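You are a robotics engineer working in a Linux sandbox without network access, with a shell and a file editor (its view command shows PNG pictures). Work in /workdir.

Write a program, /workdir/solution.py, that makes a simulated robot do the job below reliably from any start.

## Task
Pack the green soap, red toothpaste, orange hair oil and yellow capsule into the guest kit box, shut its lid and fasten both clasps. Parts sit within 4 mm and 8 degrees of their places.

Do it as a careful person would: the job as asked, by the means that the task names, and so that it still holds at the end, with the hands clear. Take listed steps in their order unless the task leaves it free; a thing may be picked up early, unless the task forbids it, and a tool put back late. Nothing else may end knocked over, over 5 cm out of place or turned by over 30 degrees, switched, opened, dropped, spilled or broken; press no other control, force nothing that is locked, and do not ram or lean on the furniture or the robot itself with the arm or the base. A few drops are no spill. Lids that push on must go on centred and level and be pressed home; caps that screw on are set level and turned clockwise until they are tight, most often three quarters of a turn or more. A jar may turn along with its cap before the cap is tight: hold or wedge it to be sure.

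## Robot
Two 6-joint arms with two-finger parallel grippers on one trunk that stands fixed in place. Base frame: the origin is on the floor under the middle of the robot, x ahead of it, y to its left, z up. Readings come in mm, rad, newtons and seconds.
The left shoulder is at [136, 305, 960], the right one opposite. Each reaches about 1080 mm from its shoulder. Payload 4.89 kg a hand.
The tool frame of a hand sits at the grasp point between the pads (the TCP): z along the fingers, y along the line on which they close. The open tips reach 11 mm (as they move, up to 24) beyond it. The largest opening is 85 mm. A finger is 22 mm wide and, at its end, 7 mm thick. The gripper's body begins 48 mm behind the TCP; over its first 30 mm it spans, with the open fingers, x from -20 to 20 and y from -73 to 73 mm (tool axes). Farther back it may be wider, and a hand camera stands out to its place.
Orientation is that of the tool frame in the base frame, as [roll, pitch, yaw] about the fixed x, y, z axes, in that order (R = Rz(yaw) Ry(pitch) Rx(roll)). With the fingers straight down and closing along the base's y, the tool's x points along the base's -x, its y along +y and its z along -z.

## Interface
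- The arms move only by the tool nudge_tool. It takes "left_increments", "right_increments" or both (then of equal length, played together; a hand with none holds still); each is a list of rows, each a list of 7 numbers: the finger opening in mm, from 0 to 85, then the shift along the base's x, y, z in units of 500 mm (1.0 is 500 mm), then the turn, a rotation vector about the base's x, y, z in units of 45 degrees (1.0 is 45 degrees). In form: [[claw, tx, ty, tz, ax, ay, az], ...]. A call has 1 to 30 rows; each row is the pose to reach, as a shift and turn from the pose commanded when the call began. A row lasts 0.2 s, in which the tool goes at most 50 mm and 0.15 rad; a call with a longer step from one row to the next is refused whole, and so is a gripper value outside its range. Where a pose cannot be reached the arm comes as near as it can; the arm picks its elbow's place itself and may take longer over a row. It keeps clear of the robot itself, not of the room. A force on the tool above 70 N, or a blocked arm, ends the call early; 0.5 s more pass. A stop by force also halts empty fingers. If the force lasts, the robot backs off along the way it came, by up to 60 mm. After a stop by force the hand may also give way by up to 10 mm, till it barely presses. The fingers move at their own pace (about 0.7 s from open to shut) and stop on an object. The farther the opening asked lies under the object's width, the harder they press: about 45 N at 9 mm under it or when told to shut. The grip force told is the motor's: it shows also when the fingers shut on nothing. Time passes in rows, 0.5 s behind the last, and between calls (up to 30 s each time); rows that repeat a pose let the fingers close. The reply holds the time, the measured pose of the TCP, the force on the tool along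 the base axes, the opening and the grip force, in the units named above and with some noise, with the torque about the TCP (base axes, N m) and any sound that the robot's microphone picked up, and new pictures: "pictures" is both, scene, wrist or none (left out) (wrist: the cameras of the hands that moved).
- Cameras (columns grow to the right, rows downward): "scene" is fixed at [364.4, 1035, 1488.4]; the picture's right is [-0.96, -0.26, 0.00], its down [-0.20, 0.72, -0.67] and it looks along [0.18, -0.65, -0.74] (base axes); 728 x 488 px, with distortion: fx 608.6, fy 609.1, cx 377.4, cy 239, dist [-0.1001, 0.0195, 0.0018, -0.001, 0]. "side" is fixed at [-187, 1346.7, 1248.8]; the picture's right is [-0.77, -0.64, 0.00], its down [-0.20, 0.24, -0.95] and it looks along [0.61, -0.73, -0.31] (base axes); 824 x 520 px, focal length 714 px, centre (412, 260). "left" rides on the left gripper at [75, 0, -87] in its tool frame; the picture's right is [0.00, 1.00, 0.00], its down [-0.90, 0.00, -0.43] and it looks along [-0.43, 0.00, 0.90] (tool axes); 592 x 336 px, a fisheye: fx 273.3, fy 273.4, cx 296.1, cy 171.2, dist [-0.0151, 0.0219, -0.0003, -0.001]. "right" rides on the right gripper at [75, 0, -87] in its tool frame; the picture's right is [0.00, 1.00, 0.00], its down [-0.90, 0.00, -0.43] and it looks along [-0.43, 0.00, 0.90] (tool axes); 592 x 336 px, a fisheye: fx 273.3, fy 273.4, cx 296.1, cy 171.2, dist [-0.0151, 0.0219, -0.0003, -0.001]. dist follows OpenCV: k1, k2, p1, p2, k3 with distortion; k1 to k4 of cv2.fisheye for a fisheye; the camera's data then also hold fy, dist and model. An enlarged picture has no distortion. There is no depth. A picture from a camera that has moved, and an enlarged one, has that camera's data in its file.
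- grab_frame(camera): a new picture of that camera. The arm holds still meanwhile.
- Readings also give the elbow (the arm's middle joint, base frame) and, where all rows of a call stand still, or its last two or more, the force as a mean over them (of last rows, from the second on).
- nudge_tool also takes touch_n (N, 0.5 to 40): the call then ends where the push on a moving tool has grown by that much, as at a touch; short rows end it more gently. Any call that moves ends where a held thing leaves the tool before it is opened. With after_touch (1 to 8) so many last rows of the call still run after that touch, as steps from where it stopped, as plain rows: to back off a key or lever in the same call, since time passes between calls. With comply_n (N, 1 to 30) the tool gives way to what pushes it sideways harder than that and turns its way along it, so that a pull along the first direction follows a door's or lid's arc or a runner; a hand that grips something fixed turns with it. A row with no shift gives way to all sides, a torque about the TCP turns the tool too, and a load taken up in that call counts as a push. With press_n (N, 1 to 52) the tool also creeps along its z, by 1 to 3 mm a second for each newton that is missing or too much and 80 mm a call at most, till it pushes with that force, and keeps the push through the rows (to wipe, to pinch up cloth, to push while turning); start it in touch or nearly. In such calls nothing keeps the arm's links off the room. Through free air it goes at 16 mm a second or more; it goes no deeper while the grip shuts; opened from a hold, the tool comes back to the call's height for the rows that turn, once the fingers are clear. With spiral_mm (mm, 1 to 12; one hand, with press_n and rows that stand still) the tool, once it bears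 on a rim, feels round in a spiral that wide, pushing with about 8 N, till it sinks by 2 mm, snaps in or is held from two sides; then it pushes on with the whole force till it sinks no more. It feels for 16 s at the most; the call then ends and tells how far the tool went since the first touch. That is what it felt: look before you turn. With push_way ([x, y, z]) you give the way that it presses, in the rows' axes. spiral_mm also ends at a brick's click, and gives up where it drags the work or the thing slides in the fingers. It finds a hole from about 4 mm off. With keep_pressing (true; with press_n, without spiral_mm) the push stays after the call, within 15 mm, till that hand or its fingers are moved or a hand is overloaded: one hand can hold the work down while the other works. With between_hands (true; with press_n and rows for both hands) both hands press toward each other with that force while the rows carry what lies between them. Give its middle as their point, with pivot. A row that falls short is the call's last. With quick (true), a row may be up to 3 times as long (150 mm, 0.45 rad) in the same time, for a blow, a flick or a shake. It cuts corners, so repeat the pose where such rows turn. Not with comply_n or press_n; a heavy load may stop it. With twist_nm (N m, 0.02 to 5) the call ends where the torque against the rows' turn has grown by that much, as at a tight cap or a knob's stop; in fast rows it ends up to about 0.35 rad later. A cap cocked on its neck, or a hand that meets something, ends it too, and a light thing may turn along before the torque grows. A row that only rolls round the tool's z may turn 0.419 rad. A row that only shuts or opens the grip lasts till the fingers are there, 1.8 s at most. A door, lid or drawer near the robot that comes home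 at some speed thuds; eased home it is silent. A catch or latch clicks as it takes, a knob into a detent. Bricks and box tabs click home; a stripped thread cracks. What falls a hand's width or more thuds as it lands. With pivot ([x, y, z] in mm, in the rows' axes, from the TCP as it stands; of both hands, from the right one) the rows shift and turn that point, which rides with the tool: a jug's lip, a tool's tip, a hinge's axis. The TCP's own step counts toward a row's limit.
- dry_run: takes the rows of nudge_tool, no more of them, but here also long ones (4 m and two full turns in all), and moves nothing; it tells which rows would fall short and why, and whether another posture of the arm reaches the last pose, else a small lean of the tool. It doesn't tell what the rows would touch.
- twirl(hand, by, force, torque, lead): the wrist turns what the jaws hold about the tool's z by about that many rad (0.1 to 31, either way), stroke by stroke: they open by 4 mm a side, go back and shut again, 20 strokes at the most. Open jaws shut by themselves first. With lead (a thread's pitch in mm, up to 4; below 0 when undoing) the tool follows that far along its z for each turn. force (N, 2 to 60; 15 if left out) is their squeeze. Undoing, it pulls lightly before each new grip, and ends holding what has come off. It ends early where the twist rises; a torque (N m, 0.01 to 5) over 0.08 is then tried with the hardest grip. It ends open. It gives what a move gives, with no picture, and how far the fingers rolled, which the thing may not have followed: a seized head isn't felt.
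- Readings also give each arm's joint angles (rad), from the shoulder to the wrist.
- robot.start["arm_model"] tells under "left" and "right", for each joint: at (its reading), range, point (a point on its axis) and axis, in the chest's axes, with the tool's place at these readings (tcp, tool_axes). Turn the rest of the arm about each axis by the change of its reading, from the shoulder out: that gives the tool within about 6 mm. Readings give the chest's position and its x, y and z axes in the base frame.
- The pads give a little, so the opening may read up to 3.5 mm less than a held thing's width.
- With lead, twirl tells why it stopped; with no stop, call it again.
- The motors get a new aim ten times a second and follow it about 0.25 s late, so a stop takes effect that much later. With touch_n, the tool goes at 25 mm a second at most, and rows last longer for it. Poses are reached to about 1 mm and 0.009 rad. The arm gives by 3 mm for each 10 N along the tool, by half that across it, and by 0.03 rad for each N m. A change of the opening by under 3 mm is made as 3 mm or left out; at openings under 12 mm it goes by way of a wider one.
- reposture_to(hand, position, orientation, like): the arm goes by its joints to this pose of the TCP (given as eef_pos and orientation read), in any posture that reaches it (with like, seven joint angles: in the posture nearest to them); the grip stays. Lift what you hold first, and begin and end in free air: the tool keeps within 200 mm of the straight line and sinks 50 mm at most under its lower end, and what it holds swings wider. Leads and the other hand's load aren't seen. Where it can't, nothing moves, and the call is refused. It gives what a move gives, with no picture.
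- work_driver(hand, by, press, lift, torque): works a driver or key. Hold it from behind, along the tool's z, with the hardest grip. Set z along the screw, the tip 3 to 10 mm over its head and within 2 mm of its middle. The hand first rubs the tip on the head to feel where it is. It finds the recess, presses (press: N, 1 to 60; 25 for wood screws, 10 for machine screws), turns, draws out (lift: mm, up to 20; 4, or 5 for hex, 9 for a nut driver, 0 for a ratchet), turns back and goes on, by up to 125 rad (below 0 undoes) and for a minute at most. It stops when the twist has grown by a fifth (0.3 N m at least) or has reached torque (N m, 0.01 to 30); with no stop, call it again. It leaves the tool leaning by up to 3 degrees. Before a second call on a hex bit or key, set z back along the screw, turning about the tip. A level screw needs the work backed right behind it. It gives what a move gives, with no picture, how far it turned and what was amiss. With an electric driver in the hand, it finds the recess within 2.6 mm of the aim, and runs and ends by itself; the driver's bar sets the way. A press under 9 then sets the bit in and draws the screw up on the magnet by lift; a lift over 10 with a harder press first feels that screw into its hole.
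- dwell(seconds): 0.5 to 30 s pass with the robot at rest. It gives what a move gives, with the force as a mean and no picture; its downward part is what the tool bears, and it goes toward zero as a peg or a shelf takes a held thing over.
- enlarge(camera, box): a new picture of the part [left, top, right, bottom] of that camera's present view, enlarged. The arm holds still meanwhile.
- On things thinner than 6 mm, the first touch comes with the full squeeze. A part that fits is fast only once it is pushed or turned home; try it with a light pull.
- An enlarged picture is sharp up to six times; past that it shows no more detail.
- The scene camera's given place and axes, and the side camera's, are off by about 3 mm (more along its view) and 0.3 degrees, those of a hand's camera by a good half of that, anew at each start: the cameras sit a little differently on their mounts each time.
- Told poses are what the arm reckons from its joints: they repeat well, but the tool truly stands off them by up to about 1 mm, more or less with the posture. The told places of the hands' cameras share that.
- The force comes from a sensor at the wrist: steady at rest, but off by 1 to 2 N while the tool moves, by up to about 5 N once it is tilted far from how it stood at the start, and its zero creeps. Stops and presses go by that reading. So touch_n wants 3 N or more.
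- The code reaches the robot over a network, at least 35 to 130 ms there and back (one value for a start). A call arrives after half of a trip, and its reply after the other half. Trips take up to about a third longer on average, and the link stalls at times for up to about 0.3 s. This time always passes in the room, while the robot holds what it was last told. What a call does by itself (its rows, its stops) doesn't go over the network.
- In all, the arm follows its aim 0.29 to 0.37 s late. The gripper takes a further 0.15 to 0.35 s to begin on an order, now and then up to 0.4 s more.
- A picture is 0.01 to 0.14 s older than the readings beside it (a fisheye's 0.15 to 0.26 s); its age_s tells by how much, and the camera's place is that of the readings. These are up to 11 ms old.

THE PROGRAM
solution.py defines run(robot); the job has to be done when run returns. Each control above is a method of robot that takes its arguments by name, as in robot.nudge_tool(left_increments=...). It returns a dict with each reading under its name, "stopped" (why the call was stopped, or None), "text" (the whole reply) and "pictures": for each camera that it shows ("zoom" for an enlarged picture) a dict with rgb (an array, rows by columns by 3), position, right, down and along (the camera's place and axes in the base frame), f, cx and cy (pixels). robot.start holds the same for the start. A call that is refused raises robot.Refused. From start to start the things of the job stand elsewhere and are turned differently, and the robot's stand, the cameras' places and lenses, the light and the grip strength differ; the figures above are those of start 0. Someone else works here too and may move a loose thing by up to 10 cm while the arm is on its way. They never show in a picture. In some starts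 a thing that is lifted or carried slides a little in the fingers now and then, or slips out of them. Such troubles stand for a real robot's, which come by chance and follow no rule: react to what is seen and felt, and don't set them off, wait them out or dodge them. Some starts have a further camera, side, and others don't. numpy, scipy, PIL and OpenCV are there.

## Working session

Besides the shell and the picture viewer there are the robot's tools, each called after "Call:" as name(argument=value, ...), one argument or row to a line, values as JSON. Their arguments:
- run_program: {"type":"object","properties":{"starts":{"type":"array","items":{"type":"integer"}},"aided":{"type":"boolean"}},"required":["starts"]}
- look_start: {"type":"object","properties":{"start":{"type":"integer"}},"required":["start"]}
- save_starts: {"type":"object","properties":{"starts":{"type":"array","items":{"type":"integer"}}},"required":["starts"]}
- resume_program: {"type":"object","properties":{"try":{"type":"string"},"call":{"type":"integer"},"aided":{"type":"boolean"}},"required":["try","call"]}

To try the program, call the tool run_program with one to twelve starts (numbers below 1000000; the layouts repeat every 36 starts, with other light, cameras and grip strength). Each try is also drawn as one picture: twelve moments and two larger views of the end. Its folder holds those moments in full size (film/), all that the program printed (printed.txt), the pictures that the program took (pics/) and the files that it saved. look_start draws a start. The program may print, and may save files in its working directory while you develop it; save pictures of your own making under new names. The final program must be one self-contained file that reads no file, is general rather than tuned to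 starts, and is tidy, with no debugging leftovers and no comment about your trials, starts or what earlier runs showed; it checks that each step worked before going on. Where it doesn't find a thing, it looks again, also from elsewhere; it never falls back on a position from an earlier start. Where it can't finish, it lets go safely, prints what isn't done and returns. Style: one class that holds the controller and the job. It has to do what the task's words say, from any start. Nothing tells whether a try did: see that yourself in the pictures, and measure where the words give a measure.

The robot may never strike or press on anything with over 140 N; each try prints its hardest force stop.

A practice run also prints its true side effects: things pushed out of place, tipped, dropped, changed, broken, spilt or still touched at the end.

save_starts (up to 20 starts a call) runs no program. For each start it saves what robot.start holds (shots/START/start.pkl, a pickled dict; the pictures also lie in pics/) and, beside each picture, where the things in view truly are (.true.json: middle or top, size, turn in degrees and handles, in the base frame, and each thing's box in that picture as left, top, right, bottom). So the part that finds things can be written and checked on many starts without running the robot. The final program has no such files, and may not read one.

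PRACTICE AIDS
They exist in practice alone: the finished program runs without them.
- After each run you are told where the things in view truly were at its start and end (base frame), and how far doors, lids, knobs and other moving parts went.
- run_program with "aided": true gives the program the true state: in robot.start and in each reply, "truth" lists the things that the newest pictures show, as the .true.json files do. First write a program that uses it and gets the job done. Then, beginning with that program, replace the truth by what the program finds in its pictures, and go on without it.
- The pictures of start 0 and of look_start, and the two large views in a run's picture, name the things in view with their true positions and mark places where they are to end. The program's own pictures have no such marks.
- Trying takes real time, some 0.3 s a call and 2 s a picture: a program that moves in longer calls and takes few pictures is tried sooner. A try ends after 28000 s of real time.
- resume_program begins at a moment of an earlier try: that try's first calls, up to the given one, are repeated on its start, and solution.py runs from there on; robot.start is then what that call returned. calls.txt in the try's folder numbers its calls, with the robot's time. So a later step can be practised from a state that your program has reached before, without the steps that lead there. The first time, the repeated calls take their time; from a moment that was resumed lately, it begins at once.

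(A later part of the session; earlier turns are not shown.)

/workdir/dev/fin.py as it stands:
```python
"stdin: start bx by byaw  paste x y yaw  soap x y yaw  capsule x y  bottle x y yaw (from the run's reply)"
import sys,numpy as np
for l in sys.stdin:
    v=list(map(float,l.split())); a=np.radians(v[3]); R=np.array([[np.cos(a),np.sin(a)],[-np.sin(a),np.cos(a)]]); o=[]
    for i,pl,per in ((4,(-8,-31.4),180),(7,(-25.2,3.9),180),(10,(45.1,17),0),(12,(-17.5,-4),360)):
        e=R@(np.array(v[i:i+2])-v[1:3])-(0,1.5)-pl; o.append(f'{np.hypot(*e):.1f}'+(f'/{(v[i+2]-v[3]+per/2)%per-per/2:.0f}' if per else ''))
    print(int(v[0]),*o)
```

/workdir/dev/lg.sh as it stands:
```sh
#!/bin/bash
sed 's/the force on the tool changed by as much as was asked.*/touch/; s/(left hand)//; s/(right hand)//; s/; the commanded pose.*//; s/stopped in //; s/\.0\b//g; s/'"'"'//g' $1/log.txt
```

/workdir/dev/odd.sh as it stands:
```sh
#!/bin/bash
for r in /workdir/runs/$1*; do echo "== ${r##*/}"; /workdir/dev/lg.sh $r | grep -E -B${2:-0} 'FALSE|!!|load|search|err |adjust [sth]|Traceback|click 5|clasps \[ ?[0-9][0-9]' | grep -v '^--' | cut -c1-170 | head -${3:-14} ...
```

Call:
run_program(
  starts=[686871,232388,377263,405985,270647,672114,835605,774136,277570,250299,850701,268250],
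)

```text
start 686871: the program ran to its end; ended at 316 s after 162 calls; force stops 0; side effects: none; picture: runs/030_start686871/film.png
truly, at the start (base frame, mm): guest kit box middle [586.0, 12.0, 756.0], turned -7.0 degrees; red toothpaste carton middle [828.0, 177.0, 749.0], turned 4.0 degrees; green wrapped soap middle [729.0, 279.0, 748.0], turned -89.0 degrees; yellow coffee capsule middle [659.0, 133.0, 753.0], turned -155.0 degrees; orange hair oil bottle middle [603.0, 223.0, 748.0], turned -151.0 degrees; right clasp middle [620.0, -50.0, 780.0], turned to 95.0 degrees (shut 0.0, open 95.0); guest box lid middle [586.0, 13.0, 780.0], turned to -0.0 degrees (shut 0.0, open 170.0); leaflet middle [841.0, -49.0, 873.0], turned -135.0 degrees
truly, at the end (base frame, mm): guest kit box middle [590.0, 13.0, 756.0], turned -7.0 degrees; red toothpaste carton middle [579.0, -15.0, 753.0], turned -6.0 degrees; green wrapped soap middle [566.0, 21.0, 752.0], turned 173.0 degrees; yellow coffee capsule middle [636.0, 27.0, 757.0], turned -106.0 degrees; orange hair oil bottle middle [573.0, 13.0, 768.0], turned -7.0 degrees
truly, parts that move: right clasp turns from 0 (shut) to 95 (open) degrees: 95 at the start, -0 to 95 on the way, -0 at the end; guest box lid turns from 0 (shut) to 170 (open) degrees: -0 at the start, -0 to 124.3 on the way, -0 at the end; left clasp turns from 0 (shut) to 95 (open) degrees: 95 at the start, -0 to 95 on the way, -0 at the end
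The guest kit is packed and fastened.

start 232388: the program ran to its end; ended at 327 s after 172 calls; force stops 0; side effects: none; picture: runs/030_start232388/film.png
truly, at the start (base frame, mm): guest kit box middle [732.0, 130.0, 756.0], turned -144.0 degrees; red toothpaste carton middle [797.0, 284.0, 749.0], turned -137.0 degrees; green wrapped soap middle [915.0, 176.0, 748.0], turned 47.0 degrees; yellow coffee capsule middle [595.0, -167.0, 753.0], turned 169.0 degrees; orange hair oil bottle middle [623.0, -20.0, 748.0], turned 177.0 degrees; leaflet middle [871.0, -144.0, 873.0], turned -132.0 degrees; guest box lid middle [733.0, 129.0, 780.0], turned to -0.0 degrees (shut 0.0, open 170.0)
truly, at the end (base frame, mm): guest kit box middle [732.0, 131.0, 756.0], turned -145.0 degrees; red toothpaste carton middle [720.0, 159.0, 753.0], turned -145.0 degrees; green wrapped soap middle [755.0, 142.0, 752.0], turned 36.0 degrees; yellow coffee capsule middle [706.0, 91.0, 757.0], turned -102.0 degrees; orange hair oil bottle middle [743.0, 143.0, 768.0], turned -144.0 degrees
truly, parts that move: guest box lid turns from 0 (shut) to 170 (open) degrees: -0 at the start, -0 to 124.7 on the way, -0 at the end; left clasp turns from 0 (shut) to 95 (open) degrees: 95 at the start, -0 to 95 on the way, -0 at the end; right clasp turns from 0 (shut) to 95 (open) degrees: 95 at the start, -0 to 95 on the way, -0 at the end
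The guest kit is packed and fastened.

start 377263: the program ran to its end; ended at 332 s after 167 calls; force stops 0; side effects: none; picture: runs/030_start377263/film.png
truly, at the start (base frame, mm): guest kit box middle [523.0, 77.0, 756.0], turned -97.0 degrees; red toothpaste carton middle [707.0, 247.0, 749.0], turned -118.0 degrees; green wrapped soap middle [845.0, 271.0, 748.0], turned 62.0 degrees; yellow coffee capsule middle [705.0, 89.0, 753.0], turned 127.0 degrees; orange hair oil bottle middle [474.0, -85.0, 748.0], turned 115.0 degrees; leaflet middle [866.0, -81.0, 873.0], turned -135.0 degrees; right clasp middle [462.0, 42.0, 780.0], turned to 95.0 degrees (shut 0.0, open 95.0); guest box lid middle [525.0, 76.0, 780.0], turned to -0.0 degrees (shut 0.0, open 170.0)
truly, at the end (base frame, mm): guest kit box middle [520.0, 77.0, 756.0], turned -98.0 degrees; red toothpaste carton middle [491.0, 89.0, 753.0], turned -98.0 degrees; green wrapped soap middle [528.0, 101.0, 752.0], turned 82.0 degrees; yellow coffee capsule middle [532.0, 29.0, 757.0], turned 88.0 degrees; orange hair oil bottle middle [520.0, 94.0, 768.0], turned -98.0 degrees
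truly, parts that move: right clasp turns from 0 (shut) to 95 (open) degrees: 95 at the start, -0 to 95 on the way, -0 at the end; guest box lid turns from 0 (shut) to 170 (open) degrees: -0 at the start, -0 to 125.9 on the way, -0 at the end; left clasp turns from 0 (shut) to 95 (open) degrees: 95 at the start, -0 to 95 on the way, -0 at the end
The guest kit is packed and fastened.

start 405985: the program ran to its end; ended at 293 s after 163 calls; force stops 0; side effects: none; picture: runs/030_start405985/film.png
truly, at the start (base frame, mm): guest kit box middle [817.0, 103.0, 756.0], turned -49.0 degrees; red toothpaste carton middle [756.0, 242.0, 749.0], turned -135.0 degrees; green wrapped soap middle [900.0, 235.0, 748.0], turned 2.0 degrees; yellow coffee capsule middle [684.0, -60.0, 753.0], turned -68.0 degrees; orange hair oil bottle middle [649.0, 48.0, 748.0], turned 59.0 degrees; guest box lid middle [818.0, 104.0, 780.0], turned to -0.0 degrees (shut 0.0, open 170.0); leaflet middle [927.0, -78.0, 873.0], turned -136.0 degrees
truly, at the end (base frame, mm): guest kit box middle [822.0, 107.0, 756.0], turned -47.0 degrees; red toothpaste carton middle [794.0, 93.0, 753.0], turned 133.0 degrees; green wrapped soap middle [808.0, 129.0, 752.0], turned -46.0 degrees; yellow coffee capsule middle [868.0, 88.0, 757.0], turned -64.0 degrees; orange hair oil bottle middle [808.0, 118.0, 768.0], turned -46.0 degrees
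truly, parts that move: guest box lid turns from 0 (shut) to 170 (open) degrees: -0 at the start, -0 to 124.3 on the way, -0 at the end; right clasp turns from 0 (shut) to 95 (open) degrees: 95 at the start, -0 to 95 on the way, -0 at the end; left clasp turns from 0 (shut) to 95 (open) degrees: 95 at the start, -0 to 95 on the way, -0 at the end
The guest kit is packed and fastened.

start 270647: the program ran to its end; ended at 317 s after 168 calls; force stops 0; side effects: none; picture: runs/030_start270647/film.png
truly, at the start (base frame, mm): guest kit box middle [621.0, 52.0, 756.0], turned 9.0 degrees; red toothpaste carton middle [725.0, 344.0, 749.0], turned 86.0 degrees; green wrapped soap middle [766.0, 220.0, 748.0], turned -73.0 degrees; yellow coffee capsule middle [511.0, 153.0, 753.0], turned 53.0 degrees; orange hair oil bottle middle [544.0, -95.0, 748.0], turned 8.0 degrees; guest box lid middle [621.0, 54.0, 780.0], turned to -0.0 degrees (shut 0.0, open 170.0); leaflet middle [861.0, 4.0, 873.0], turned -135.0 degrees
truly, at the end (base frame, mm): guest kit box middle [621.0, 50.0, 756.0], turned 9.0 degrees; red toothpaste carton middle [618.0, 20.0, 753.0], turned 9.0 degrees; green wrapped soap middle [596.0, 51.0, 752.0], turned -171.0 degrees; yellow coffee capsule middle [663.0, 77.0, 757.0], turned 115.0 degrees; orange hair oil bottle middle [605.0, 44.0, 768.0], turned 9.0 degrees
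truly, parts that move: guest box lid turns from 0 (shut) to 170 (open) degrees: -0 at the start, -0 to 124.6 on the way, -0 at the end; right clasp turns from 0 (shut) to 95 (open) degrees: 95 at the start, -0 to 95 on the way, -0 at the end; left clasp turns from 0 (shut) to 95 (open) degrees: 95 at the start, -0 to 95 on the way, -0 at the end
The guest kit is packed and fastened.

start 672114: the program ran to its end; ended at 325 s after 162 calls; force stops 0; side effects: none; picture: runs/030_start672114/film.png
truly, at the start (base frame, mm): guest kit box middle [678.0, 72.0, 756.0], turned -67.0 degrees; red toothpaste carton middle [794.0, 264.0, 749.0], turned 15.0 degrees; green wrapped soap middle [828.0, 106.0, 748.0], turned 103.0 degrees; yellow coffee capsule middle [571.0, -134.0, 753.0], turned 47.0 degrees; orange hair oil bottle middle [459.0, -39.0, 748.0], turned -132.0 degrees; leaflet middle [847.0, -121.0, 873.0], turned -138.0 degrees; right clasp middle [642.0, 11.0, 780.0], turned to 95.0 degrees (shut 0.0, open 95.0); guest box lid middle [680.0, 73.0, 780.0], turned to -0.0 degrees (shut 0.0, open 170.0); left clasp middle [609.0, 88.0, 780.0], turned to 95.0 degrees (shut 0.0, open 95.0)
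truly, at the end (base frame, mm): guest kit box middle [675.0, 70.0, 756.0], turned -66.0 degrees; red toothpaste carton middle [644.0, 66.0, 753.0], turned -67.0 degrees; green wrapped soap middle [670.0, 95.0, 752.0], turned 114.0 degrees; yellow coffee capsule middle [710.0, 36.0, 757.0], turned 29.0 degrees; orange hair oil bottle middle [666.0, 83.0, 768.0], turned -67.0 degrees
truly, parts that move: right clasp turns from 0 (shut) to 95 (open) degrees: 95 at the start, -0 to 95 on the way, -0 at the end; guest box lid turns from 0 (shut) to 170 (open) degrees: -0 at the start, -0 to 123.9 on the way, -0 at the end; left clasp turns from 0 (shut) to 95 (open) degrees: 95 at the start, -0 to 95 on the way, -0 at the end
The guest kit is packed and fastened.

start 835605: the program ran to its end; ended at 290 s after 154 calls; force stops 0; side effects: none; picture: runs/030_start835605/film.png
truly, at the start (base frame, mm): guest kit box middle [739.0, 218.0, 756.0], turned 13.0 degrees; red toothpaste carton middle [925.0, 186.0, 749.0], turned -111.0 degrees; green wrapped soap middle [800.0, 48.0, 748.0], turned -141.0 degrees; yellow coffee capsule middle [719.0, -2.0, 753.0], turned -141.0 degrees; orange hair oil bottle middle [512.0, 33.0, 748.0], turned 12.0 degrees; guest box lid middle [738.0, 219.0, 780.0], turned to -0.0 degrees (shut 0.0, open 170.0)
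truly, at the end (base frame, mm): guest kit box middle [739.0, 216.0, 756.0], turned 13.0 degrees; red toothpaste carton middle [737.0, 184.0, 753.0], turned -167.0 degrees; green wrapped soap middle [713.0, 215.0, 752.0], turned -167.0 degrees; yellow coffee capsule middle [778.0, 245.0, 757.0], turned -77.0 degrees; orange hair oil bottle middle [722.0, 209.0, 768.0], turned 14.0 degrees
truly, parts that move: guest box lid turns from 0 (shut) to 170 (open) degrees: -0 at the start, -0 to 124 on the way, -0 at the end; right clasp turns from 0 (shut) to 95 (open) degrees: 95 at the start, -0 to 95 on the way, -0 at the end; left clasp turns from 0 (shut) to 95 (open) degrees: 95 at the start, -0 to 95 on the way, -0 at the end
The guest kit is packed and fastened.

start 774136: the program ran to its end; ended at 315 s after 165 calls; force stops 0; side effects: none; picture: runs/030_start774136/film.png
truly, at the start (base frame, mm): guest kit box middle [686.0, 78.0, 756.0], turned 44.0 degrees; red toothpaste carton middle [834.0, 236.0, 749.0], turned -80.0 degrees; green wrapped soap middle [699.0, 276.0, 748.0], turned 166.0 degrees; yellow coffee capsule middle [716.0, -26.0, 753.0], turned -129.0 degrees; orange hair oil bottle middle [577.0, -15.0, 748.0], turned 80.0 degrees; guest box lid middle [684.0, 79.0, 780.0], turned to -0.0 degrees (shut 0.0, open 170.0); leaflet middle [831.0, -129.0, 873.0], turned -135.0 degrees
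truly, at the end (base frame, mm): guest kit box middle [687.0, 76.0, 756.0], turned 44.0 degrees; red toothpaste carton middle [703.0, 49.0, 753.0], turned -136.0 degrees; green wrapped soap middle [667.0, 62.0, 752.0], turned -136.0 degrees; yellow coffee capsule middle [707.0, 122.0, 757.0], turned -33.0 degrees; orange hair oil bottle middle [677.0, 63.0, 768.0], turned 44.0 degrees
truly, parts that move: guest box lid turns from 0 (shut) to 170 (open) degrees: -0 at the start, -0 to 124.8 on the way, -0 at the end; right clasp turns from 0 (shut) to 95 (open) degrees: 95 at the start, -0 to 95 on the way, -0 at the end; left clasp turns from 0 (shut) to 95 (open) degrees: 95 at the start, -0 to 95 on the way, -0 at the end
The guest kit is packed and fastened.

start 277570: the program ran to its end; ended at 350 s after 175 calls; force stops 0; side effects: none; picture: runs/030_start277570/film.png
truly, at the start (base frame, mm): guest kit box middle [674.0, -11.0, 756.0], turned -29.0 degrees; red toothpaste carton middle [736.0, 200.0, 749.0], turned 85.0 degrees; green wrapped soap middle [822.0, 88.0, 748.0], turned 5.0 degrees; yellow coffee capsule middle [616.0, -112.0, 753.0], turned -34.0 degrees; orange hair oil bottle middle [479.0, -63.0, 748.0], turned 130.0 degrees; leaflet middle [807.0, -182.0, 873.0], turned -134.0 degrees; guest box lid middle [675.0, -9.0, 780.0], turned to -0.0 degrees (shut 0.0, open 170.0)
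truly, at the end (base frame, mm): guest kit box middle [674.0, -17.0, 756.0], turned -28.0 degrees; red toothpaste carton middle [653.0, -40.0, 753.0], turned 152.0 degrees; green wrapped soap middle [653.0, -1.0, 752.0], turned 152.0 degrees; yellow coffee capsule middle [722.0, -22.0, 757.0], turned -10.0 degrees; orange hair oil bottle middle [658.0, -11.0, 768.0], turned -28.0 degrees
truly, parts that move: guest box lid turns from 0 (shut) to 170 (open) degrees: -0 at the start, -0 to 124.8 on the way, -0 at the end; left clasp turns from 0 (shut) to 95 (open) degrees: 95 at the start, -0 to 95 on the way, -0 at the end; right clasp turns from 0 (shut) to 95 (open) degrees: 95 at the start, -0 to 95 on the way, -0 at the end
The guest kit is packed and fastened.

start 250299: the program ran to its end; ended at 334 s after 167 calls; force stops 0; side effects: none; picture: runs/030_start250299/film.png
truly, at the start (base frame, mm): guest kit box middle [586.0, 12.0, 756.0], turned -7.0 degrees; red toothpaste carton middle [828.0, 177.0, 749.0], turned 4.0 degrees; green wrapped soap middle [729.0, 279.0, 748.0], turned -89.0 degrees; yellow coffee capsule middle [659.0, 133.0, 753.0], turned -155.0 degrees; orange hair oil bottle middle [603.0, 223.0, 748.0], turned -151.0 degrees; guest box lid middle [586.0, 13.0, 780.0], turned to -0.0 degrees (shut 0.0, open 170.0); leaflet middle [841.0, -49.0, 873.0], turned -135.0 degrees
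truly, at the end (base frame, mm): guest kit box middle [587.0, 8.0, 756.0], turned -7.0 degrees; red toothpaste carton middle [574.0, -20.0, 753.0], turned -7.0 degrees; green wrapped soap middle [563.0, 16.0, 752.0], turned 173.0 degrees; yellow coffee capsule middle [633.0, 21.0, 757.0], turned -106.0 degrees; orange hair oil bottle middle [569.0, 7.0, 768.0], turned -7.0 degrees
truly, parts that move: guest box lid turns from 0 (shut) to 170 (open) degrees: -0 at the start, -0 to 125 on the way, -0 at the end; right clasp turns from 0 (shut) to 95 (open) degrees: 95 at the start, -0 to 95 on the way, -0 at the end; left clasp turns from 0 (shut) to 95 (open) degrees: 95 at the start, -0 to 95 on the way, -0 at the end
The guest kit is packed and fastened.

start 850701: the program ran to its end; ended at 359 s after 176 calls; force stops 0; side effects: none; picture: runs/030_start850701/film.png
truly, at the start (base frame, mm): guest kit box middle [711.0, 60.0, 756.0], turned 28.0 degrees; red toothpaste carton middle [1017.0, 272.0, 749.0], turned -123.0 degrees; green wrapped soap middle [827.0, 337.0, 748.0], turned 105.0 degrees; yellow coffee capsule middle [682.0, 228.0, 753.0], turned -68.0 degrees; orange hair oil bottle middle [628.0, -74.0, 748.0], turned -98.0 degrees; guest box lid middle [711.0, 62.0, 780.0], turned to -0.0 degrees (shut 0.0, open 170.0); leaflet middle [933.0, -16.0, 873.0], turned -134.0 degrees
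truly, at the end (base frame, mm): guest kit box middle [713.0, 60.0, 756.0], turned 28.0 degrees; red toothpaste carton middle [720.0, 29.0, 753.0], turned -152.0 degrees; green wrapped soap middle [689.0, 53.0, 752.0], turned 29.0 degrees; yellow coffee capsule middle [745.0, 98.0, 757.0], turned -172.0 degrees; orange hair oil bottle middle [700.0, 49.0, 768.0], turned 28.0 degrees
truly, parts that move: guest box lid turns from 0 (shut) to 170 (open) degrees: -0 at the start, -0 to 124.3 on the way, -0 at the end; right clasp turns from 0 (shut) to 95 (open) degrees: 95 at the start, -0 to 95 on the way, -0 at the end; left clasp turns from 0 (shut) to 95 (open) degrees: 95 at the start, -0 to 95 on the way, -0 at the end
The guest kit is packed and fastened.

start 268250: the program ran to its end; ended at 361 s after 165 calls; force stops 0; side effects: none; picture: runs/030_start268250/film.png
truly, at the start (base frame, mm): guest kit box middle [556.0, 46.0, 756.0], turned -65.0 degrees; red toothpaste carton middle [811.0, 313.0, 749.0], turned -36.0 degrees; green wrapped soap middle [783.0, 97.0, 748.0], turned -178.0 degrees; yellow coffee capsule middle [447.0, -44.0, 753.0], turned -132.0 degrees; orange hair oil bottle middle [650.0, -41.0, 748.0], turned -148.0 degrees; guest box lid middle [557.0, 47.0, 780.0], turned to -0.0 degrees (shut 0.0, open 170.0); leaflet middle [845.0, -99.0, 873.0], turned -136.0 degrees
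truly, at the end (base frame, mm): guest kit box middle [555.0, 45.0, 756.0], turned -64.0 degrees; red toothpaste carton middle [524.0, 40.0, 753.0], turned -64.0 degrees; green wrapped soap middle [548.0, 69.0, 752.0], turned -64.0 degrees; yellow coffee capsule middle [592.0, 13.0, 757.0], turned -148.0 degrees; orange hair oil bottle middle [545.0, 58.0, 768.0], turned -64.0 degrees
truly, parts that move: guest box lid turns from 0 (shut) to 170 (open) degrees: -0 at the start, -0 to 125.6 on the way, -0 at the end; right clasp turns from 0 (shut) to 95 (open) degrees: 95 at the start, -0 to 95 on the way, -0 at the end; left clasp turns from 0 (shut) to 95 (open) degrees: 95 at the start, -0 to 95 on the way, -0 at the end
The guest kit is packed and fastened.
```

```bash
cd /workdir && echo 028; python dev/fin.py <<'E'
906103 529 76 -95 500 86 -95 536 101 86 545 29 527 93 -95
960321 713 60 28 720 30 -152 689 53 29 743 97 699 49 28
446602 711 -41 -12 698 -69 -12 687 -30 168 758 -32 693 -40 -12
252599 608 15 -27 586 -8 153 588 30 153 656 11 591 20 -27
719592 636 32 -114 612 51 66 650 53 -114 634 -17 640 49 -114
342421 671 1 -11 658 -27 170 647 10 -10 719 11 653 1 -11
214838 588 151 98 619 148 98 586 126 98 564 193 593 134 98
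472780 683 79 43 698 52 -137 661 66 -137 702 124 672 65 42
491933 724 80 112 754 83 113 729 55 112 689 114 733 65 112
830802 678 73 -66 648 68 -66 672 98 114 714 40 668 88 -65
123295 458 -584 -166 458 -553 -166 484 -582 -166 419 -611 474 -576 -166
E
echo 030; python dev/fin.py <<'E'
686871 590 13 -7 579 -15 -6 566 21 173 636 27 573 13 -7
232388 732 131 -145 720 159 -145 755 142 36 706 91 743 143 -144
377263 520 77 -98 491 89 -98 528 101 82 532 29 520 94 -98
405985 822 107 -47 794 93 133 808 129 -46 868 88 808 118 -46
270647 621 50 9 618 20 9 596 51 -171 663 77 605 44 9
672114 675 70 -66 644 66 -67 670 95 114 710 36 666 83 -67
835605 739 216 13 737 184 -167 713 215 -167 778 245 722 209 14
774136 687 76 44 703 49 -136 667 62 -136 707 122 677 63 44
277570 674 -17 -28 653 -40 152 653 -1 152 722 -22 658 -11 -28
250299 587 8 -7 574 -20 -7 563 16 173 633 21 569 7 -7
850701 713 60 28 720 29 -152 689 53 29 745 98 700 49 28
268250 555 45 -64 524 40 -64 548 69 -64 592 13 545 58 -64
E
dev/odd.sh 030 | cut -c1-170 | head -50
```

```text
028
906103 0.6/0 0.7/1 1.6 1.2/0
960321 0.2/0 0.8/1 1.2 0.6/0
446602 1.1/0 0.7/0 1.0 0.4/0
252599 1.3/0 1.3/0 0.6 0.8/0
719592 0.5/0 1.2/0 0.6 0.8/0
342421 0.6/1 1.1/1 0.5 0.9/0
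214838 0.8/0 0.7/0 0.6 0.1/0
472780 0.6/0 0.3/0 1.5 0.3/-1
491933 1.1/1 0.7/0 1.3 0.3/0
830802 0.6/0 0.7/0 1.0 0.6/1
123295 0.5/0 1.2/0 1.9 1.4/0
030
686871 0.9/1 0.6/0 1.5 0.8/0
232388 1.8/0 1.2/1 1.1 1.9/1
377263 0.5/0 0.9/0 0.8 0.7/0
405985 0.9/0 0.8/1 2.2 0.3/1
270647 0.8/0 0.8/0 1.7 1.2/0
672114 1.0/-1 0.4/0 0.4 2.0/-1
835605 1.4/0 0.6/0 1.1 0.8/1
774136 1.0/0 1.9/0 1.4 1.3/0
277570 0.4/0 1.4/0 0.5 0.6/0
250299 1.6/0 0.6/0 1.0 0.7/0
850701 0.8/0 0.8/1 1.0 1.4/0
268250 1.1/0 1.3/0 0.7 1.6/0
== 030_start232388
== 030_start250299
== 030_start268250
     282.1 err [ 0.4  0.9 -1.6] F [-1.9 -0.2  5. ] w 12.7
     284.4 err [-0.7 -0.4  1.8] F [-0.9 -0.9  2.6] w 30
== 030_start270647
     156.1 err [-0.6  0.7 -0.1] F [ 0.4 -0.5  0.6] w 45 row 5 : touch
== 030_start277570
search_item soap l t 204
     273.2 err [ 0.6  1.  -1.4] F [-0.4 -1.2  3.9] w 12.7
     277.5 err [ 0.  -0.4  1.5] F [-0.2  0.1  0.1] w 30
== 030_start377263
     254.1 err [ 0.6  0.3 -1.4] F [-0.7 -0.4  0.3] w 12.9
     257.8 err [-1.1 -0.5  1.3] F [ 0.2  0.1 -3.6] w 30
== 030_start405985
     239.8 err [-0.3 -0.7 -0.8] F [ 0.6 -0.6  1. ] w 12.7 heard: thud
== 030_start672114
== 030_start686871
== 030_start774136
     157.9 err [-0.   0.3 -1. ] F [-0.3 -0.6  0.8] w 45.3 row 5 : touch
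== 030_start835605
== 030_start850701
     253.2 err [-0.3  0.3 -3.5] F [-0.4 -0.6  0.9] w 27.2 row 2 : touch
     254.5 err [-0.   0.5 -3.5] F [-0.7 -0.5  1.3] w 27.2 row 2 : touch
     256 err [-0.1  0.1 -3.5] F [-0.3 -0.3  1.5] w 27.2 row 2 : touch
     277.4 err [ 0.  -0.1 -1.5] F [-0.2 -2.2  4.6] w 12.8
     281.1 err [-0.1 -0.8  1.8] F [-1.2 -2.3  0.8] w 30
```

View /workdir/runs/030_start686871/film.png

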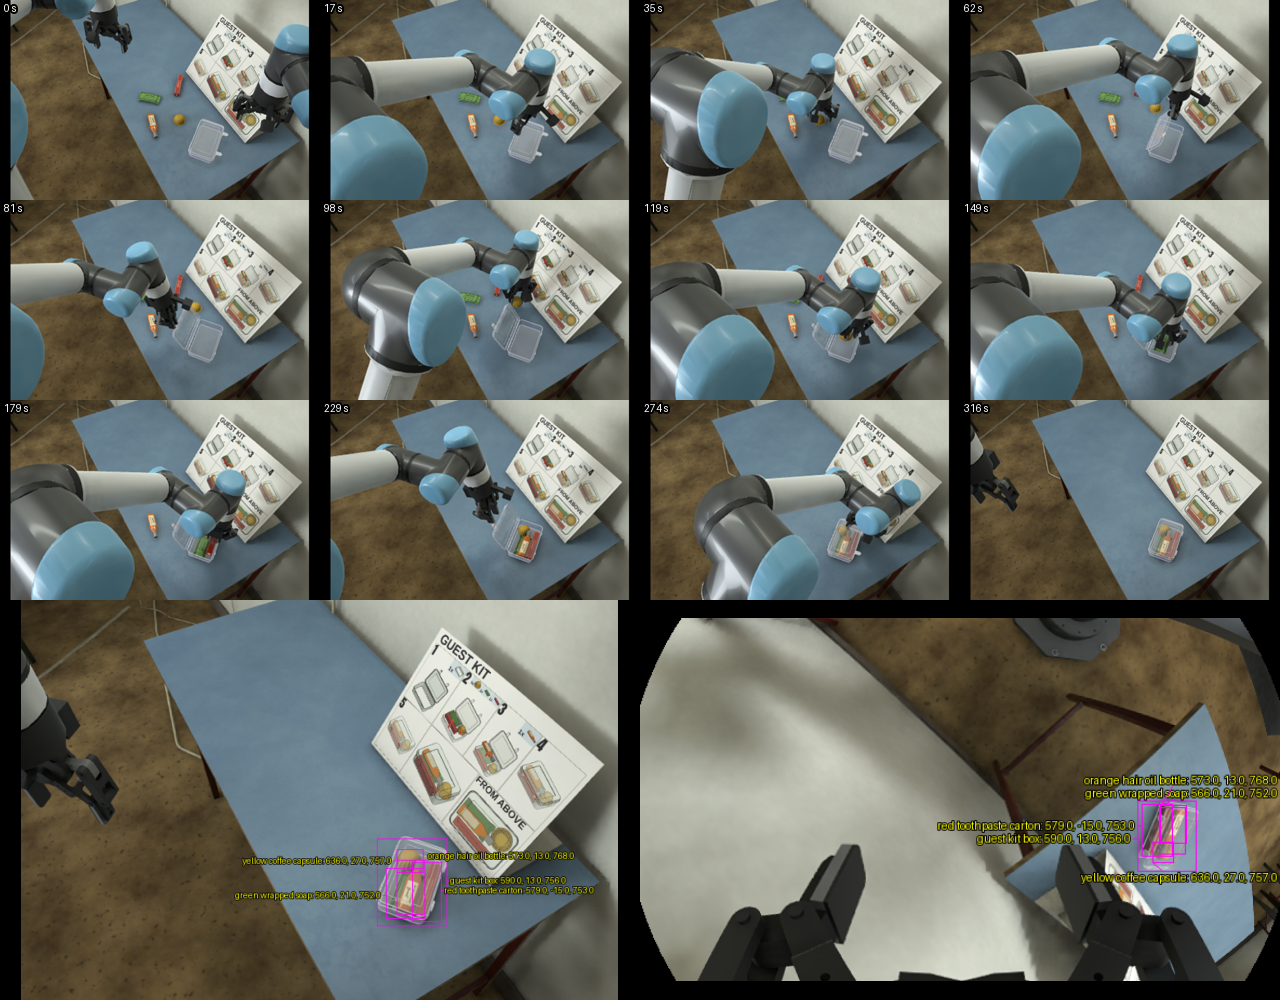

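```bash
cd /workdir && grep -c thud runs/0{18,19,26,27,30}_*/log.txt | grep -v ':0'; grep -B3 thud runs/0{18,19,26,27,30}_*/log.txt | cut -c1-170 | head -30
```

```text
runs/018_start123/log.txt:1
runs/018_start124/log.txt:1
runs/026_start876385/log.txt:1
runs/027_start4118/log.txt:1
runs/030_start405985/log.txt:1
runs/018_start123/log.txt-swing 42.0 0.0 l t 268
runs/018_start123/log.txt-  #34 see_box FALSE
runs/018_start123/log.txt-  #35 box [672.5  22.7] 62 lid 67.0 (E[0.3 1.5 0.2] lid 67.8)
runs/018_start123/log.txt:     288.6 err [0.  0.  0.4] F [ 0.1 -0.2  0.8] w 30.0 heard: thud
--
runs/018_start124/log.txt-  #42 see_box FALSE
runs/018_start124/log.txt-  #43 locate_box FALSE
runs/018_start124/log.txt-  #45 box [663.2 164.9] 66 lid 62.0 (E[0.4 7.2 0.4] lid 67.9)
runs/018_start124/log.txt:     292.4 err [-0.1  0.   0.5] F [-0.3 -0.4 -0.2] w 30.1 heard: thud
--
runs/026_start876385/log.txt-swing -42.0 65.0 l t 293
runs/026_start876385/log.txt-  #35 box [703.9  43.5] 108 lid 65.0
runs/026_start876385/log.txt-swing 42.0 0.0 l t 321
runs/026_start876385/log.txt:     334.0 err [ 0.5  0.4 -0.6] F [0.4 0.6 1.7] w 12.8 heard: thud
--
runs/027_start4118/log.txt-swing -42.0 65.0 l t 239
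runs/027_start4118/log.txt-  #31 box [555.8  49.1] -65 lid 65.5
runs/027_start4118/log.txt-swing 42.0 0.0 l t 261
runs/027_start4118/log.txt:     274.2 err [-0.4  0.1 -0.8] F [ 0.3  0.6 -0.6] w 12.8 heard: thud
--
runs/030_start405985/log.txt-swing -42.0 65.0 l t 206
runs/030_start405985/log.txt-  #30 box [816.9 105.7] -48 lid 67.0
runs/030_start405985/log.txt-swing 42.0 0.0 l t 228
runs/030_start405985/log.txt:     239.8 err [-0.3 -0.7 -0.8] F [ 0.6 -0.6  1. ] w 12.7 heard: thud
```

Call:
run_program(
  starts=[488054,388444,61439,462066,525420,231802,207882,347209,112841,427476,391495,747447],
)

```text
start 488054: the program ran to its end; ended at 292 s after 156 calls; force stops 0; side effects: none; picture: runs/031_start488054/film.png
truly, at the start (base frame, mm): guest kit box middle [682.0, 122.0, 756.0], turned 25.0 degrees; red toothpaste carton middle [791.0, 248.0, 749.0], turned -112.0 degrees; green wrapped soap middle [873.0, 154.0, 748.0], turned 47.0 degrees; yellow coffee capsule middle [554.0, -78.0, 753.0], turned 50.0 degrees; orange hair oil bottle middle [517.0, 24.0, 748.0], turned -19.0 degrees; guest box lid middle [682.0, 123.0, 780.0], turned to -0.0 degrees (shut 0.0, open 170.0); leaflet middle [939.0, -71.0, 873.0], turned -135.0 degrees
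truly, at the end (base frame, mm): guest kit box middle [685.0, 122.0, 756.0], turned 26.0 degrees; red toothpaste carton middle [690.0, 91.0, 753.0], turned -154.0 degrees; green wrapped soap middle [659.0, 116.0, 752.0], turned 26.0 degrees; yellow coffee capsule middle [718.0, 159.0, 757.0], turned 128.0 degrees; orange hair oil bottle middle [670.0, 112.0, 768.0], turned 26.0 degrees
truly, parts that move: guest box lid turns from 0 (shut) to 170 (open) degrees: -0 at the start, -0 to 124.3 on the way, -0 at the end; left clasp turns from 0 (shut) to 95 (open) degrees: 95 at the start, -0 to 95 on the way, -0 at the end; right clasp turns from 0 (shut) to 95 (open) degrees: 95 at the start, -0 to 95 on the way, -0 at the end
The guest kit is packed and fastened.

start 388444: the program ran to its end; ended at 288 s after 155 calls; force stops 0; side effects: none; picture: runs/031_start388444/film.png
truly, at the start (base frame, mm): guest kit box middle [511.0, -24.0, 756.0], turned 26.0 degrees; red toothpaste carton middle [809.0, 210.0, 749.0], turned 50.0 degrees; green wrapped soap middle [729.0, 56.0, 748.0], turned -102.0 degrees; yellow coffee capsule middle [659.0, -70.0, 753.0], turned 91.0 degrees; orange hair oil bottle middle [598.0, 177.0, 748.0], turned -77.0 degrees; left clasp middle [498.0, -94.0, 780.0], turned to 95.0 degrees (shut 0.0, open 95.0); guest box lid middle [511.0, -23.0, 780.0], turned to -0.0 degrees (shut 0.0, open 170.0); leaflet middle [883.0, -74.0, 873.0], turned -134.0 degrees
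truly, at the end (base frame, mm): guest kit box middle [512.0, -21.0, 756.0], turned 26.0 degrees; red toothpaste carton middle [517.0, -51.0, 753.0], turned 26.0 degrees; green wrapped soap middle [487.0, -28.0, 752.0], turned -154.0 degrees; yellow coffee capsule middle [545.0, 16.0, 757.0], turned 173.0 degrees; orange hair oil bottle middle [499.0, -31.0, 768.0], turned 26.0 degrees
truly, parts that move: left clasp turns from 0 (shut) to 95 (open) degrees: 95 at the start, -0 to 95 on the way, -0 at the end; guest box lid turns from 0 (shut) to 170 (open) degrees: -0 at the start, -0 to 124.3 on the way, -0 at the end; right clasp turns from 0 (shut) to 95 (open) degrees: 95 at the start, -0 to 95 on the way, -0 at the end
The guest kit is packed and fastened.

start 61439: the program ran to its end; ended at 328 s after 175 calls; force stops 0; side effects: none; picture: runs/031_start61439/film.png
truly, at the start (base frame, mm): guest kit box middle [605.0, 12.0, 756.0], turned -27.0 degrees; red toothpaste carton middle [736.0, 88.0, 749.0], turned -135.0 degrees; green wrapped soap middle [915.0, 255.0, 748.0], turned 128.0 degrees; yellow coffee capsule middle [664.0, -124.0, 753.0], turned -110.0 degrees; orange hair oil bottle middle [468.0, -83.0, 748.0], turned 175.0 degrees; leaflet middle [804.0, -193.0, 873.0], turned -136.0 degrees; guest box lid middle [606.0, 13.0, 780.0], turned to -0.0 degrees (shut 0.0, open 170.0)
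truly, at the end (base frame, mm): guest kit box middle [609.0, 9.0, 756.0], turned -26.0 degrees; red toothpaste carton middle [589.0, -15.0, 753.0], turned 154.0 degrees; green wrapped soap middle [589.0, 25.0, 752.0], turned 155.0 degrees; yellow coffee capsule middle [656.0, 5.0, 757.0], turned -80.0 degrees; orange hair oil bottle middle [592.0, 14.0, 768.0], turned -26.0 degrees
truly, parts that move: guest box lid turns from 0 (shut) to 170 (open) degrees: -0 at the start, -0 to 125.3 on the way, -0 at the end; right clasp turns from 0 (shut) to 95 (open) degrees: 95 at the start, -0 to 95 on the way, -0 at the end; left clasp turns from 0 (shut) to 95 (open) degrees: 95 at the start, -0 to 95 on the way, -0 at the end
The guest kit is packed and fastened.

start 462066: the program ran to its end; ended at 390 s after 207 calls; force stops 0; side effects: none; picture: runs/031_start462066/film.png
truly, at the start (base frame, mm): guest kit box middle [342.0, -441.0, 756.0], turned -69.0 degrees; red toothpaste carton middle [771.0, -541.0, 749.0], turned -34.0 degrees; green wrapped soap middle [580.0, -508.0, 748.0], turned 116.0 degrees; yellow coffee capsule middle [482.0, -380.0, 753.0], turned -34.0 degrees; orange hair oil bottle middle [452.0, -551.0, 748.0], turned 78.0 degrees; right clasp middle [305.0, -500.0, 780.0], turned to 95.0 degrees (shut 0.0, open 95.0); guest box lid middle [344.0, -440.0, 780.0], turned to -0.0 degrees (shut 0.0, open 170.0); left clasp middle [274.0, -422.0, 780.0], turned to 95.0 degrees (shut 0.0, open 95.0); leaflet middle [555.0, -771.0, 873.0], turned 179.0 degrees
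truly, at the end (base frame, mm): guest kit box middle [350.0, -439.0, 756.0], turned -69.0 degrees; red toothpaste carton middle [320.0, -441.0, 753.0], turned -69.0 degrees; green wrapped soap middle [346.0, -413.0, 752.0], turned 111.0 degrees; yellow coffee capsule middle [383.0, -474.0, 757.0], turned -53.0 degrees; orange hair oil bottle middle [342.0, -423.0, 768.0], turned -70.0 degrees; guest box lid middle [352.0, -438.0, 780.0], turned to -0.0 degrees (shut 0.0, open 170.0); right clasp middle [320.0, -495.0, 766.0], turned to -0.0 degrees (shut 0.0, open 95.0); left clasp middle [290.0, -417.0, 766.0], turned to -0.0 degrees (shut 0.0, open 95.0); ink pad middle [550.0, 580.0, 748.0], turned -90.0 degrees; packing slip pad middle [360.0, 650.0, 744.0], turned -94.0 degrees
truly, parts that move: right clasp turns from 0 (shut) to 95 (open) degrees: 95 at the start, -0 to 95 on the way, -0 at the end; guest box lid turns from 0 (shut) to 170 (open) degrees: -0 at the start, -0 to 123.8 on the way, -0 at the end; left clasp turns from 0 (shut) to 95 (open) degrees: 95 at the start, -0 to 95 on the way, -0 at the end
The guest kit is packed and fastened.

start 525420: the program ran to its end; ended at 340 s after 165 calls; force stops 0; side effects: none; picture: runs/031_start525420/film.png
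truly, at the start (base frame, mm): guest kit box middle [506.0, 447.0, 756.0], turned -15.0 degrees; red toothpaste carton middle [500.0, 609.0, 749.0], turned -9.0 degrees; green wrapped soap middle [637.0, 680.0, 748.0], turned -82.0 degrees; yellow coffee capsule middle [660.0, 481.0, 753.0], turned -38.0 degrees; orange hair oil bottle middle [622.0, 266.0, 748.0], turned 3.0 degrees; left clasp middle [450.0, 404.0, 780.0], turned to 95.0 degrees (shut 0.0, open 95.0); guest box lid middle [506.0, 449.0, 780.0], turned to -0.0 degrees (shut 0.0, open 170.0)
truly, at the end (base frame, mm): guest kit box middle [508.0, 450.0, 756.0], turned -16.0 degrees; red toothpaste carton middle [492.0, 424.0, 753.0], turned -16.0 degrees; green wrapped soap middle [486.0, 461.0, 752.0], turned -15.0 degrees; yellow coffee capsule middle [557.0, 455.0, 757.0], turned -2.0 degrees; orange hair oil bottle middle [490.0, 451.0, 768.0], turned -16.0 degrees; left clasp middle [455.0, 415.0, 766.0], turned to -0.0 degrees (shut 0.0, open 95.0); guest box lid middle [509.0, 452.0, 780.0], turned to -0.0 degrees (shut 0.0, open 170.0); teal mailer front wall middle [350.0, -672.0, 741.0], turned to 0.0 degrees (shut 90.0, open 0.0); teal mailer left front ear middle [455.0, -673.0, 741.0], turned to -0.0 degrees (shut 90.0, open 0.0)
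truly, parts that move: left clasp turns from 0 (shut) to 95 (open) degrees: 95 at the start, -0 to 95 on the way, -0 at the end; guest box lid turns from 0 (shut) to 170 (open) degrees: -0 at the start, -0 to 124 on the way, -0 at the end; teal mailer left front ear turns from 90 (shut) to 0 (open) degrees: -0 at the start, -0 to -0 on the way, -0 at the end; teal mailer front wall turns from 90 (shut) to 0 (open) degrees: 0 at the start, 0 to 0 on the way, 0 at the end; right clasp turns from 0 (shut) to 95 (open) degrees: 95 at the start, -0 to 95 on the way, -0 at the end
The guest kit is packed and fastened.

start 231802: the program ran to its end; ended at 307 s after 159 calls; force stops 0; side effects: none; picture: runs/031_start231802/film.png
truly, at the start (base frame, mm): guest kit box middle [669.0, 155.0, 756.0], turned -99.0 degrees; red toothpaste carton middle [907.0, 247.0, 749.0], turned -4.0 degrees; green wrapped soap middle [845.0, 403.0, 748.0], turned -81.0 degrees; yellow coffee capsule middle [638.0, -29.0, 753.0], turned 32.0 degrees; orange hair oil bottle middle [557.0, 34.0, 748.0], turned -173.0 degrees; guest box lid middle [671.0, 155.0, 780.0], turned to -0.0 degrees (shut 0.0, open 170.0); leaflet middle [904.0, -50.0, 873.0], turned -134.0 degrees
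truly, at the end (base frame, mm): guest kit box middle [665.0, 157.0, 756.0], turned -99.0 degrees; red toothpaste carton middle [636.0, 169.0, 753.0], turned -99.0 degrees; green wrapped soap middle [674.0, 182.0, 752.0], turned -99.0 degrees; yellow coffee capsule middle [675.0, 110.0, 757.0], turned -15.0 degrees; orange hair oil bottle middle [664.0, 175.0, 768.0], turned -99.0 degrees
truly, parts that move: guest box lid turns from 0 (shut) to 170 (open) degrees: -0 at the start, -0 to 125.4 on the way, -0 at the end; right clasp turns from 0 (shut) to 95 (open) degrees: 95 at the start, -0 to 95 on the way, -0 at the end; left clasp turns from 0 (shut) to 95 (open) degrees: 95 at the start, -0 to 95 on the way, -0 at the end
The guest kit is packed and fastened.

start 207882: the program ran to its end; ended at 307 s after 160 calls; force stops 0; side effects: none; picture: runs/031_start207882/film.png
truly, at the start (base frame, mm): guest kit box middle [620.0, -586.0, 756.0], turned -107.0 degrees; red toothpaste carton middle [658.0, -405.0, 749.0], turned 28.0 degrees; green wrapped soap middle [864.0, -478.0, 748.0], turned 98.0 degrees; yellow coffee capsule middle [377.0, -573.0, 753.0], turned 30.0 degrees; orange hair oil bottle middle [518.0, -390.0, 748.0], turned -26.0 degrees; guest box lid middle [622.0, -586.0, 780.0], turned to -0.0 degrees (shut 0.0, open 170.0); leaflet middle [610.0, -779.0, 873.0], turned 180.0 degrees
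truly, at the end (base frame, mm): guest kit box middle [622.0, -585.0, 756.0], turned -106.0 degrees; red toothpaste carton middle [596.0, -568.0, 753.0], turned 74.0 degrees; green wrapped soap middle [634.0, -561.0, 752.0], turned 74.0 degrees; yellow coffee capsule middle [628.0, -633.0, 757.0], turned -22.0 degrees; orange hair oil bottle middle [625.0, -567.0, 768.0], turned -106.0 degrees; left clasp middle [588.0, -531.0, 766.0], turned to -0.0 degrees (shut 0.0, open 95.0); packing slip pad middle [410.0, 650.0, 744.0], turned -94.0 degrees; guest box lid middle [624.0, -585.0, 780.0], turned to -0.0 degrees (shut 0.0, open 170.0); ink pad middle [600.0, 580.0, 748.0], turned -90.0 degrees
truly, parts that move: guest box lid turns from 0 (shut) to 170 (open) degrees: -0 at the start, -0 to 124 on the way, -0 at the end; right clasp turns from 0 (shut) to 95 (open) degrees: 95 at the start, -0 to 95 on the way, -0 at the end; left clasp turns from 0 (shut) to 95 (open) degrees: 95 at the start, -0 to 95 on the way, -0 at the end
The guest kit is packed and fastened.

start 347209: the program ran to its end; ended at 288 s after 156 calls; force stops 0; side effects: none; picture: runs/031_start347209/film.png
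truly, at the start (base frame, mm): guest kit box middle [667.0, 1.0, 756.0], turned -12.0 degrees; red toothpaste carton middle [826.0, 256.0, 749.0], turned 108.0 degrees; green wrapped soap middle [675.0, 219.0, 748.0], turned -89.0 degrees; yellow coffee capsule middle [515.0, -93.0, 753.0], turned 101.0 degrees; orange hair oil bottle middle [492.0, 66.0, 748.0], turned -103.0 degrees; guest box lid middle [668.0, 3.0, 780.0], turned to -0.0 degrees (shut 0.0, open 170.0); leaflet middle [820.0, -137.0, 873.0], turned -135.0 degrees
truly, at the end (base frame, mm): guest kit box middle [667.0, -5.0, 756.0], turned -11.0 degrees; red toothpaste carton middle [654.0, -33.0, 753.0], turned 169.0 degrees; green wrapped soap middle [644.0, 5.0, 752.0], turned -12.0 degrees; yellow coffee capsule middle [715.0, 4.0, 757.0], turned 144.0 degrees; orange hair oil bottle middle [650.0, -4.0, 768.0], turned -11.0 degrees
truly, parts that move: guest box lid turns from 0 (shut) to 170 (open) degrees: -0 at the start, -0 to 125.1 on the way, -0 at the end; left clasp turns from 0 (shut) to 95 (open) degrees: 95 at the start, -0 to 95 on the way, -0 at the end; right clasp turns from 0 (shut) to 95 (open) degrees: 95 at the start, -0 to 95 on the way, -0 at the end
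The guest kit is packed and fastened.

start 112841: the program ran to its end; ended at 353 s after 182 calls; force stops 0; side effects: none; picture: runs/031_start112841/film.png
truly, at the start (base frame, mm): guest kit box middle [661.0, -75.0, 756.0], turned -168.0 degrees; red toothpaste carton middle [863.0, 287.0, 749.0], turned -25.0 degrees; green wrapped soap middle [1009.0, 177.0, 748.0], turned 131.0 degrees; yellow coffee capsule middle [690.0, 199.0, 753.0], turned -54.0 degrees; orange hair oil bottle middle [759.0, 147.0, 748.0], turned -144.0 degrees; guest box lid middle [661.0, -77.0, 780.0], turned to -0.0 degrees (shut 0.0, open 170.0); right clasp middle [608.0, -28.0, 780.0], turned to 95.0 degrees (shut 0.0, open 95.0); left clasp middle [690.0, -11.0, 780.0], turned to 95.0 degrees (shut 0.0, open 95.0); leaflet middle [895.0, -124.0, 873.0], turned -137.0 degrees
truly, at the end (base frame, mm): guest kit box middle [662.0, -70.0, 756.0], turned -169.0 degrees; red toothpaste carton middle [664.0, -38.0, 753.0], turned 11.0 degrees; green wrapped soap middle [689.0, -69.0, 752.0], turned -168.0 degrees; yellow coffee capsule middle [622.0, -96.0, 757.0], turned 13.0 degrees; orange hair oil bottle middle [678.0, -63.0, 768.0], turned -169.0 degrees
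truly, parts that move: guest box lid turns from 0 (shut) to 170 (open) degrees: -0 at the start, -0 to 124.6 on the way, -0 at the end; right clasp turns from 0 (shut) to 95 (open) degrees: 95 at the start, -0 to 95 on the way, -0 at the end; left clasp turns from 0 (shut) to 95 (open) degrees: 95 at the start, -0 to 95 on the way, -0 at the end
The guest kit is packed and fastened.

start 427476: the program ran to its end; ended at 345 s after 177 calls; force stops 0; side effects: none; picture: runs/031_start427476/film.png
truly, at the start (base frame, mm): guest kit box middle [696.0, 89.0, 756.0], turned -88.0 degrees; red toothpaste carton middle [821.0, 23.0, 749.0], turned -153.0 degrees; green wrapped soap middle [949.0, 142.0, 748.0], turned -110.0 degrees; yellow coffee capsule middle [482.0, -24.0, 753.0], turned -6.0 degrees; orange hair oil bottle middle [593.0, -195.0, 748.0], turned 155.0 degrees; leaflet middle [876.0, -154.0, 873.0], turned -135.0 degrees; guest box lid middle [698.0, 89.0, 780.0], turned to -0.0 degrees (shut 0.0, open 170.0); right clasp middle [641.0, 44.0, 780.0], turned to 95.0 degrees (shut 0.0, open 95.0)
truly, at the end (base frame, mm): guest kit box middle [691.0, 91.0, 756.0], turned -87.0 degrees; red toothpaste carton middle [661.0, 98.0, 753.0], turned -88.0 degrees; green wrapped soap middle [693.0, 117.0, 752.0], turned -88.0 degrees; yellow coffee capsule middle [711.0, 46.0, 757.0], turned -40.0 degrees; orange hair oil bottle middle [687.0, 108.0, 768.0], turned -88.0 degrees
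truly, parts that move: guest box lid turns from 0 (shut) to 170 (open) degrees: -0 at the start, -0 to 125.2 on the way, -0 at the end; right clasp turns from 0 (shut) to 95 (open) degrees: 95 at the start, -0 to 95 on the way, -0 at the end; left clasp turns from 0 (shut) to 95 (open) degrees: 95 at the start, -0 to 95 on the way, -0 at the end
The guest kit is packed and fastened.

start 391495: the program ran to its end; ended at 339 s after 176 calls; force stops 0; side effects: none; picture: runs/031_start391495/film.png
truly, at the start (base frame, mm): guest kit box middle [450.0, -596.0, 756.0], turned -165.0 degrees; red toothpaste carton middle [639.0, -449.0, 749.0], turned 158.0 degrees; green wrapped soap middle [683.0, -545.0, 748.0], turned -84.0 degrees; yellow coffee capsule middle [333.0, -474.0, 753.0], turned 80.0 degrees; orange hair oil bottle middle [495.0, -410.0, 748.0], turned -142.0 degrees; right clasp middle [395.0, -552.0, 780.0], turned to 95.0 degrees (shut 0.0, open 95.0); guest box lid middle [451.0, -597.0, 780.0], turned to -0.0 degrees (shut 0.0, open 170.0); leaflet middle [510.0, -779.0, 873.0], turned 180.0 degrees
truly, at the end (base frame, mm): guest kit box middle [449.0, -580.0, 756.0], turned -165.0 degrees; red toothpaste carton middle [450.0, -549.0, 753.0], turned -165.0 degrees; green wrapped soap middle [475.0, -579.0, 752.0], turned -165.0 degrees; yellow coffee capsule middle [411.0, -610.0, 757.0], turned 145.0 degrees; orange hair oil bottle middle [465.0, -573.0, 768.0], turned -165.0 degrees; right clasp middle [396.0, -545.0, 766.0], turned to -0.0 degrees (shut 0.0, open 95.0); left clasp middle [477.0, -523.0, 766.0], turned to -0.0 degrees (shut 0.0, open 95.0); guest box lid middle [450.0, -582.0, 780.0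], turned to -0.0 degrees (shut 0.0, open 170.0); ink pad middle [500.0, 580.0, 748.0], turned -90.0 degrees; packing slip pad middle [310.0, 650.0, 744.0], turned -94.0 degrees
truly, parts that move: right clasp turns from 0 (shut) to 95 (open) degrees: 95 at the start, -0 to 95 on the way, -0 at the end; guest box lid turns from 0 (shut) to 170 (open) degrees: -0 at the start, -0 to 125.2 on the way, -0 at the end; left clasp turns from 0 (shut) to 95 (open) degrees: 95 at the start, -0 to 95 on the way, -0 at the end
The guest kit is packed and fastened.

start 747447: the program ran to its end; ended at 375 s after 193 calls; force stops 0; side effects: none; picture: runs/031_start747447/film.png
truly, at the start (base frame, mm): guest kit box middle [714.0, -10.0, 756.0], turned 63.0 degrees; red toothpaste carton middle [791.0, 119.0, 749.0], turned -59.0 degrees; green wrapped soap middle [965.0, 164.0, 748.0], turned 13.0 degrees; yellow coffee capsule middle [587.0, -143.0, 753.0], turned -75.0 degrees; orange hair oil bottle middle [555.0, 66.0, 748.0], turned 51.0 degrees; guest box lid middle [712.0, -9.0, 780.0], turned to -0.0 degrees (shut 0.0, open 170.0); leaflet middle [847.0, -138.0, 873.0], turned -133.0 degrees
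truly, at the end (base frame, mm): guest kit box middle [714.0, -8.0, 756.0], turned 62.0 degrees; red toothpaste carton middle [737.0, -29.0, 753.0], turned -117.0 degrees; green wrapped soap middle [698.0, -28.0, 752.0], turned 62.0 degrees; yellow coffee capsule middle [718.0, 40.0, 757.0], turned -140.0 degrees; orange hair oil bottle middle [709.0, -25.0, 768.0], turned 62.0 degrees
truly, parts that move: guest box lid turns from 0 (shut) to 170 (open) degrees: -0 at the start, -0 to 124.6 on the way, -0 at the end; right clasp turns from 0 (shut) to 95 (open) degrees: 95 at the start, -0 to 95 on the way, -0 at the end; left clasp turns from 0 (shut) to 95 (open) degrees: 95 at the start, -0 to 95 on the way, -0 at the end
The guest kit is packed and fastened.
```

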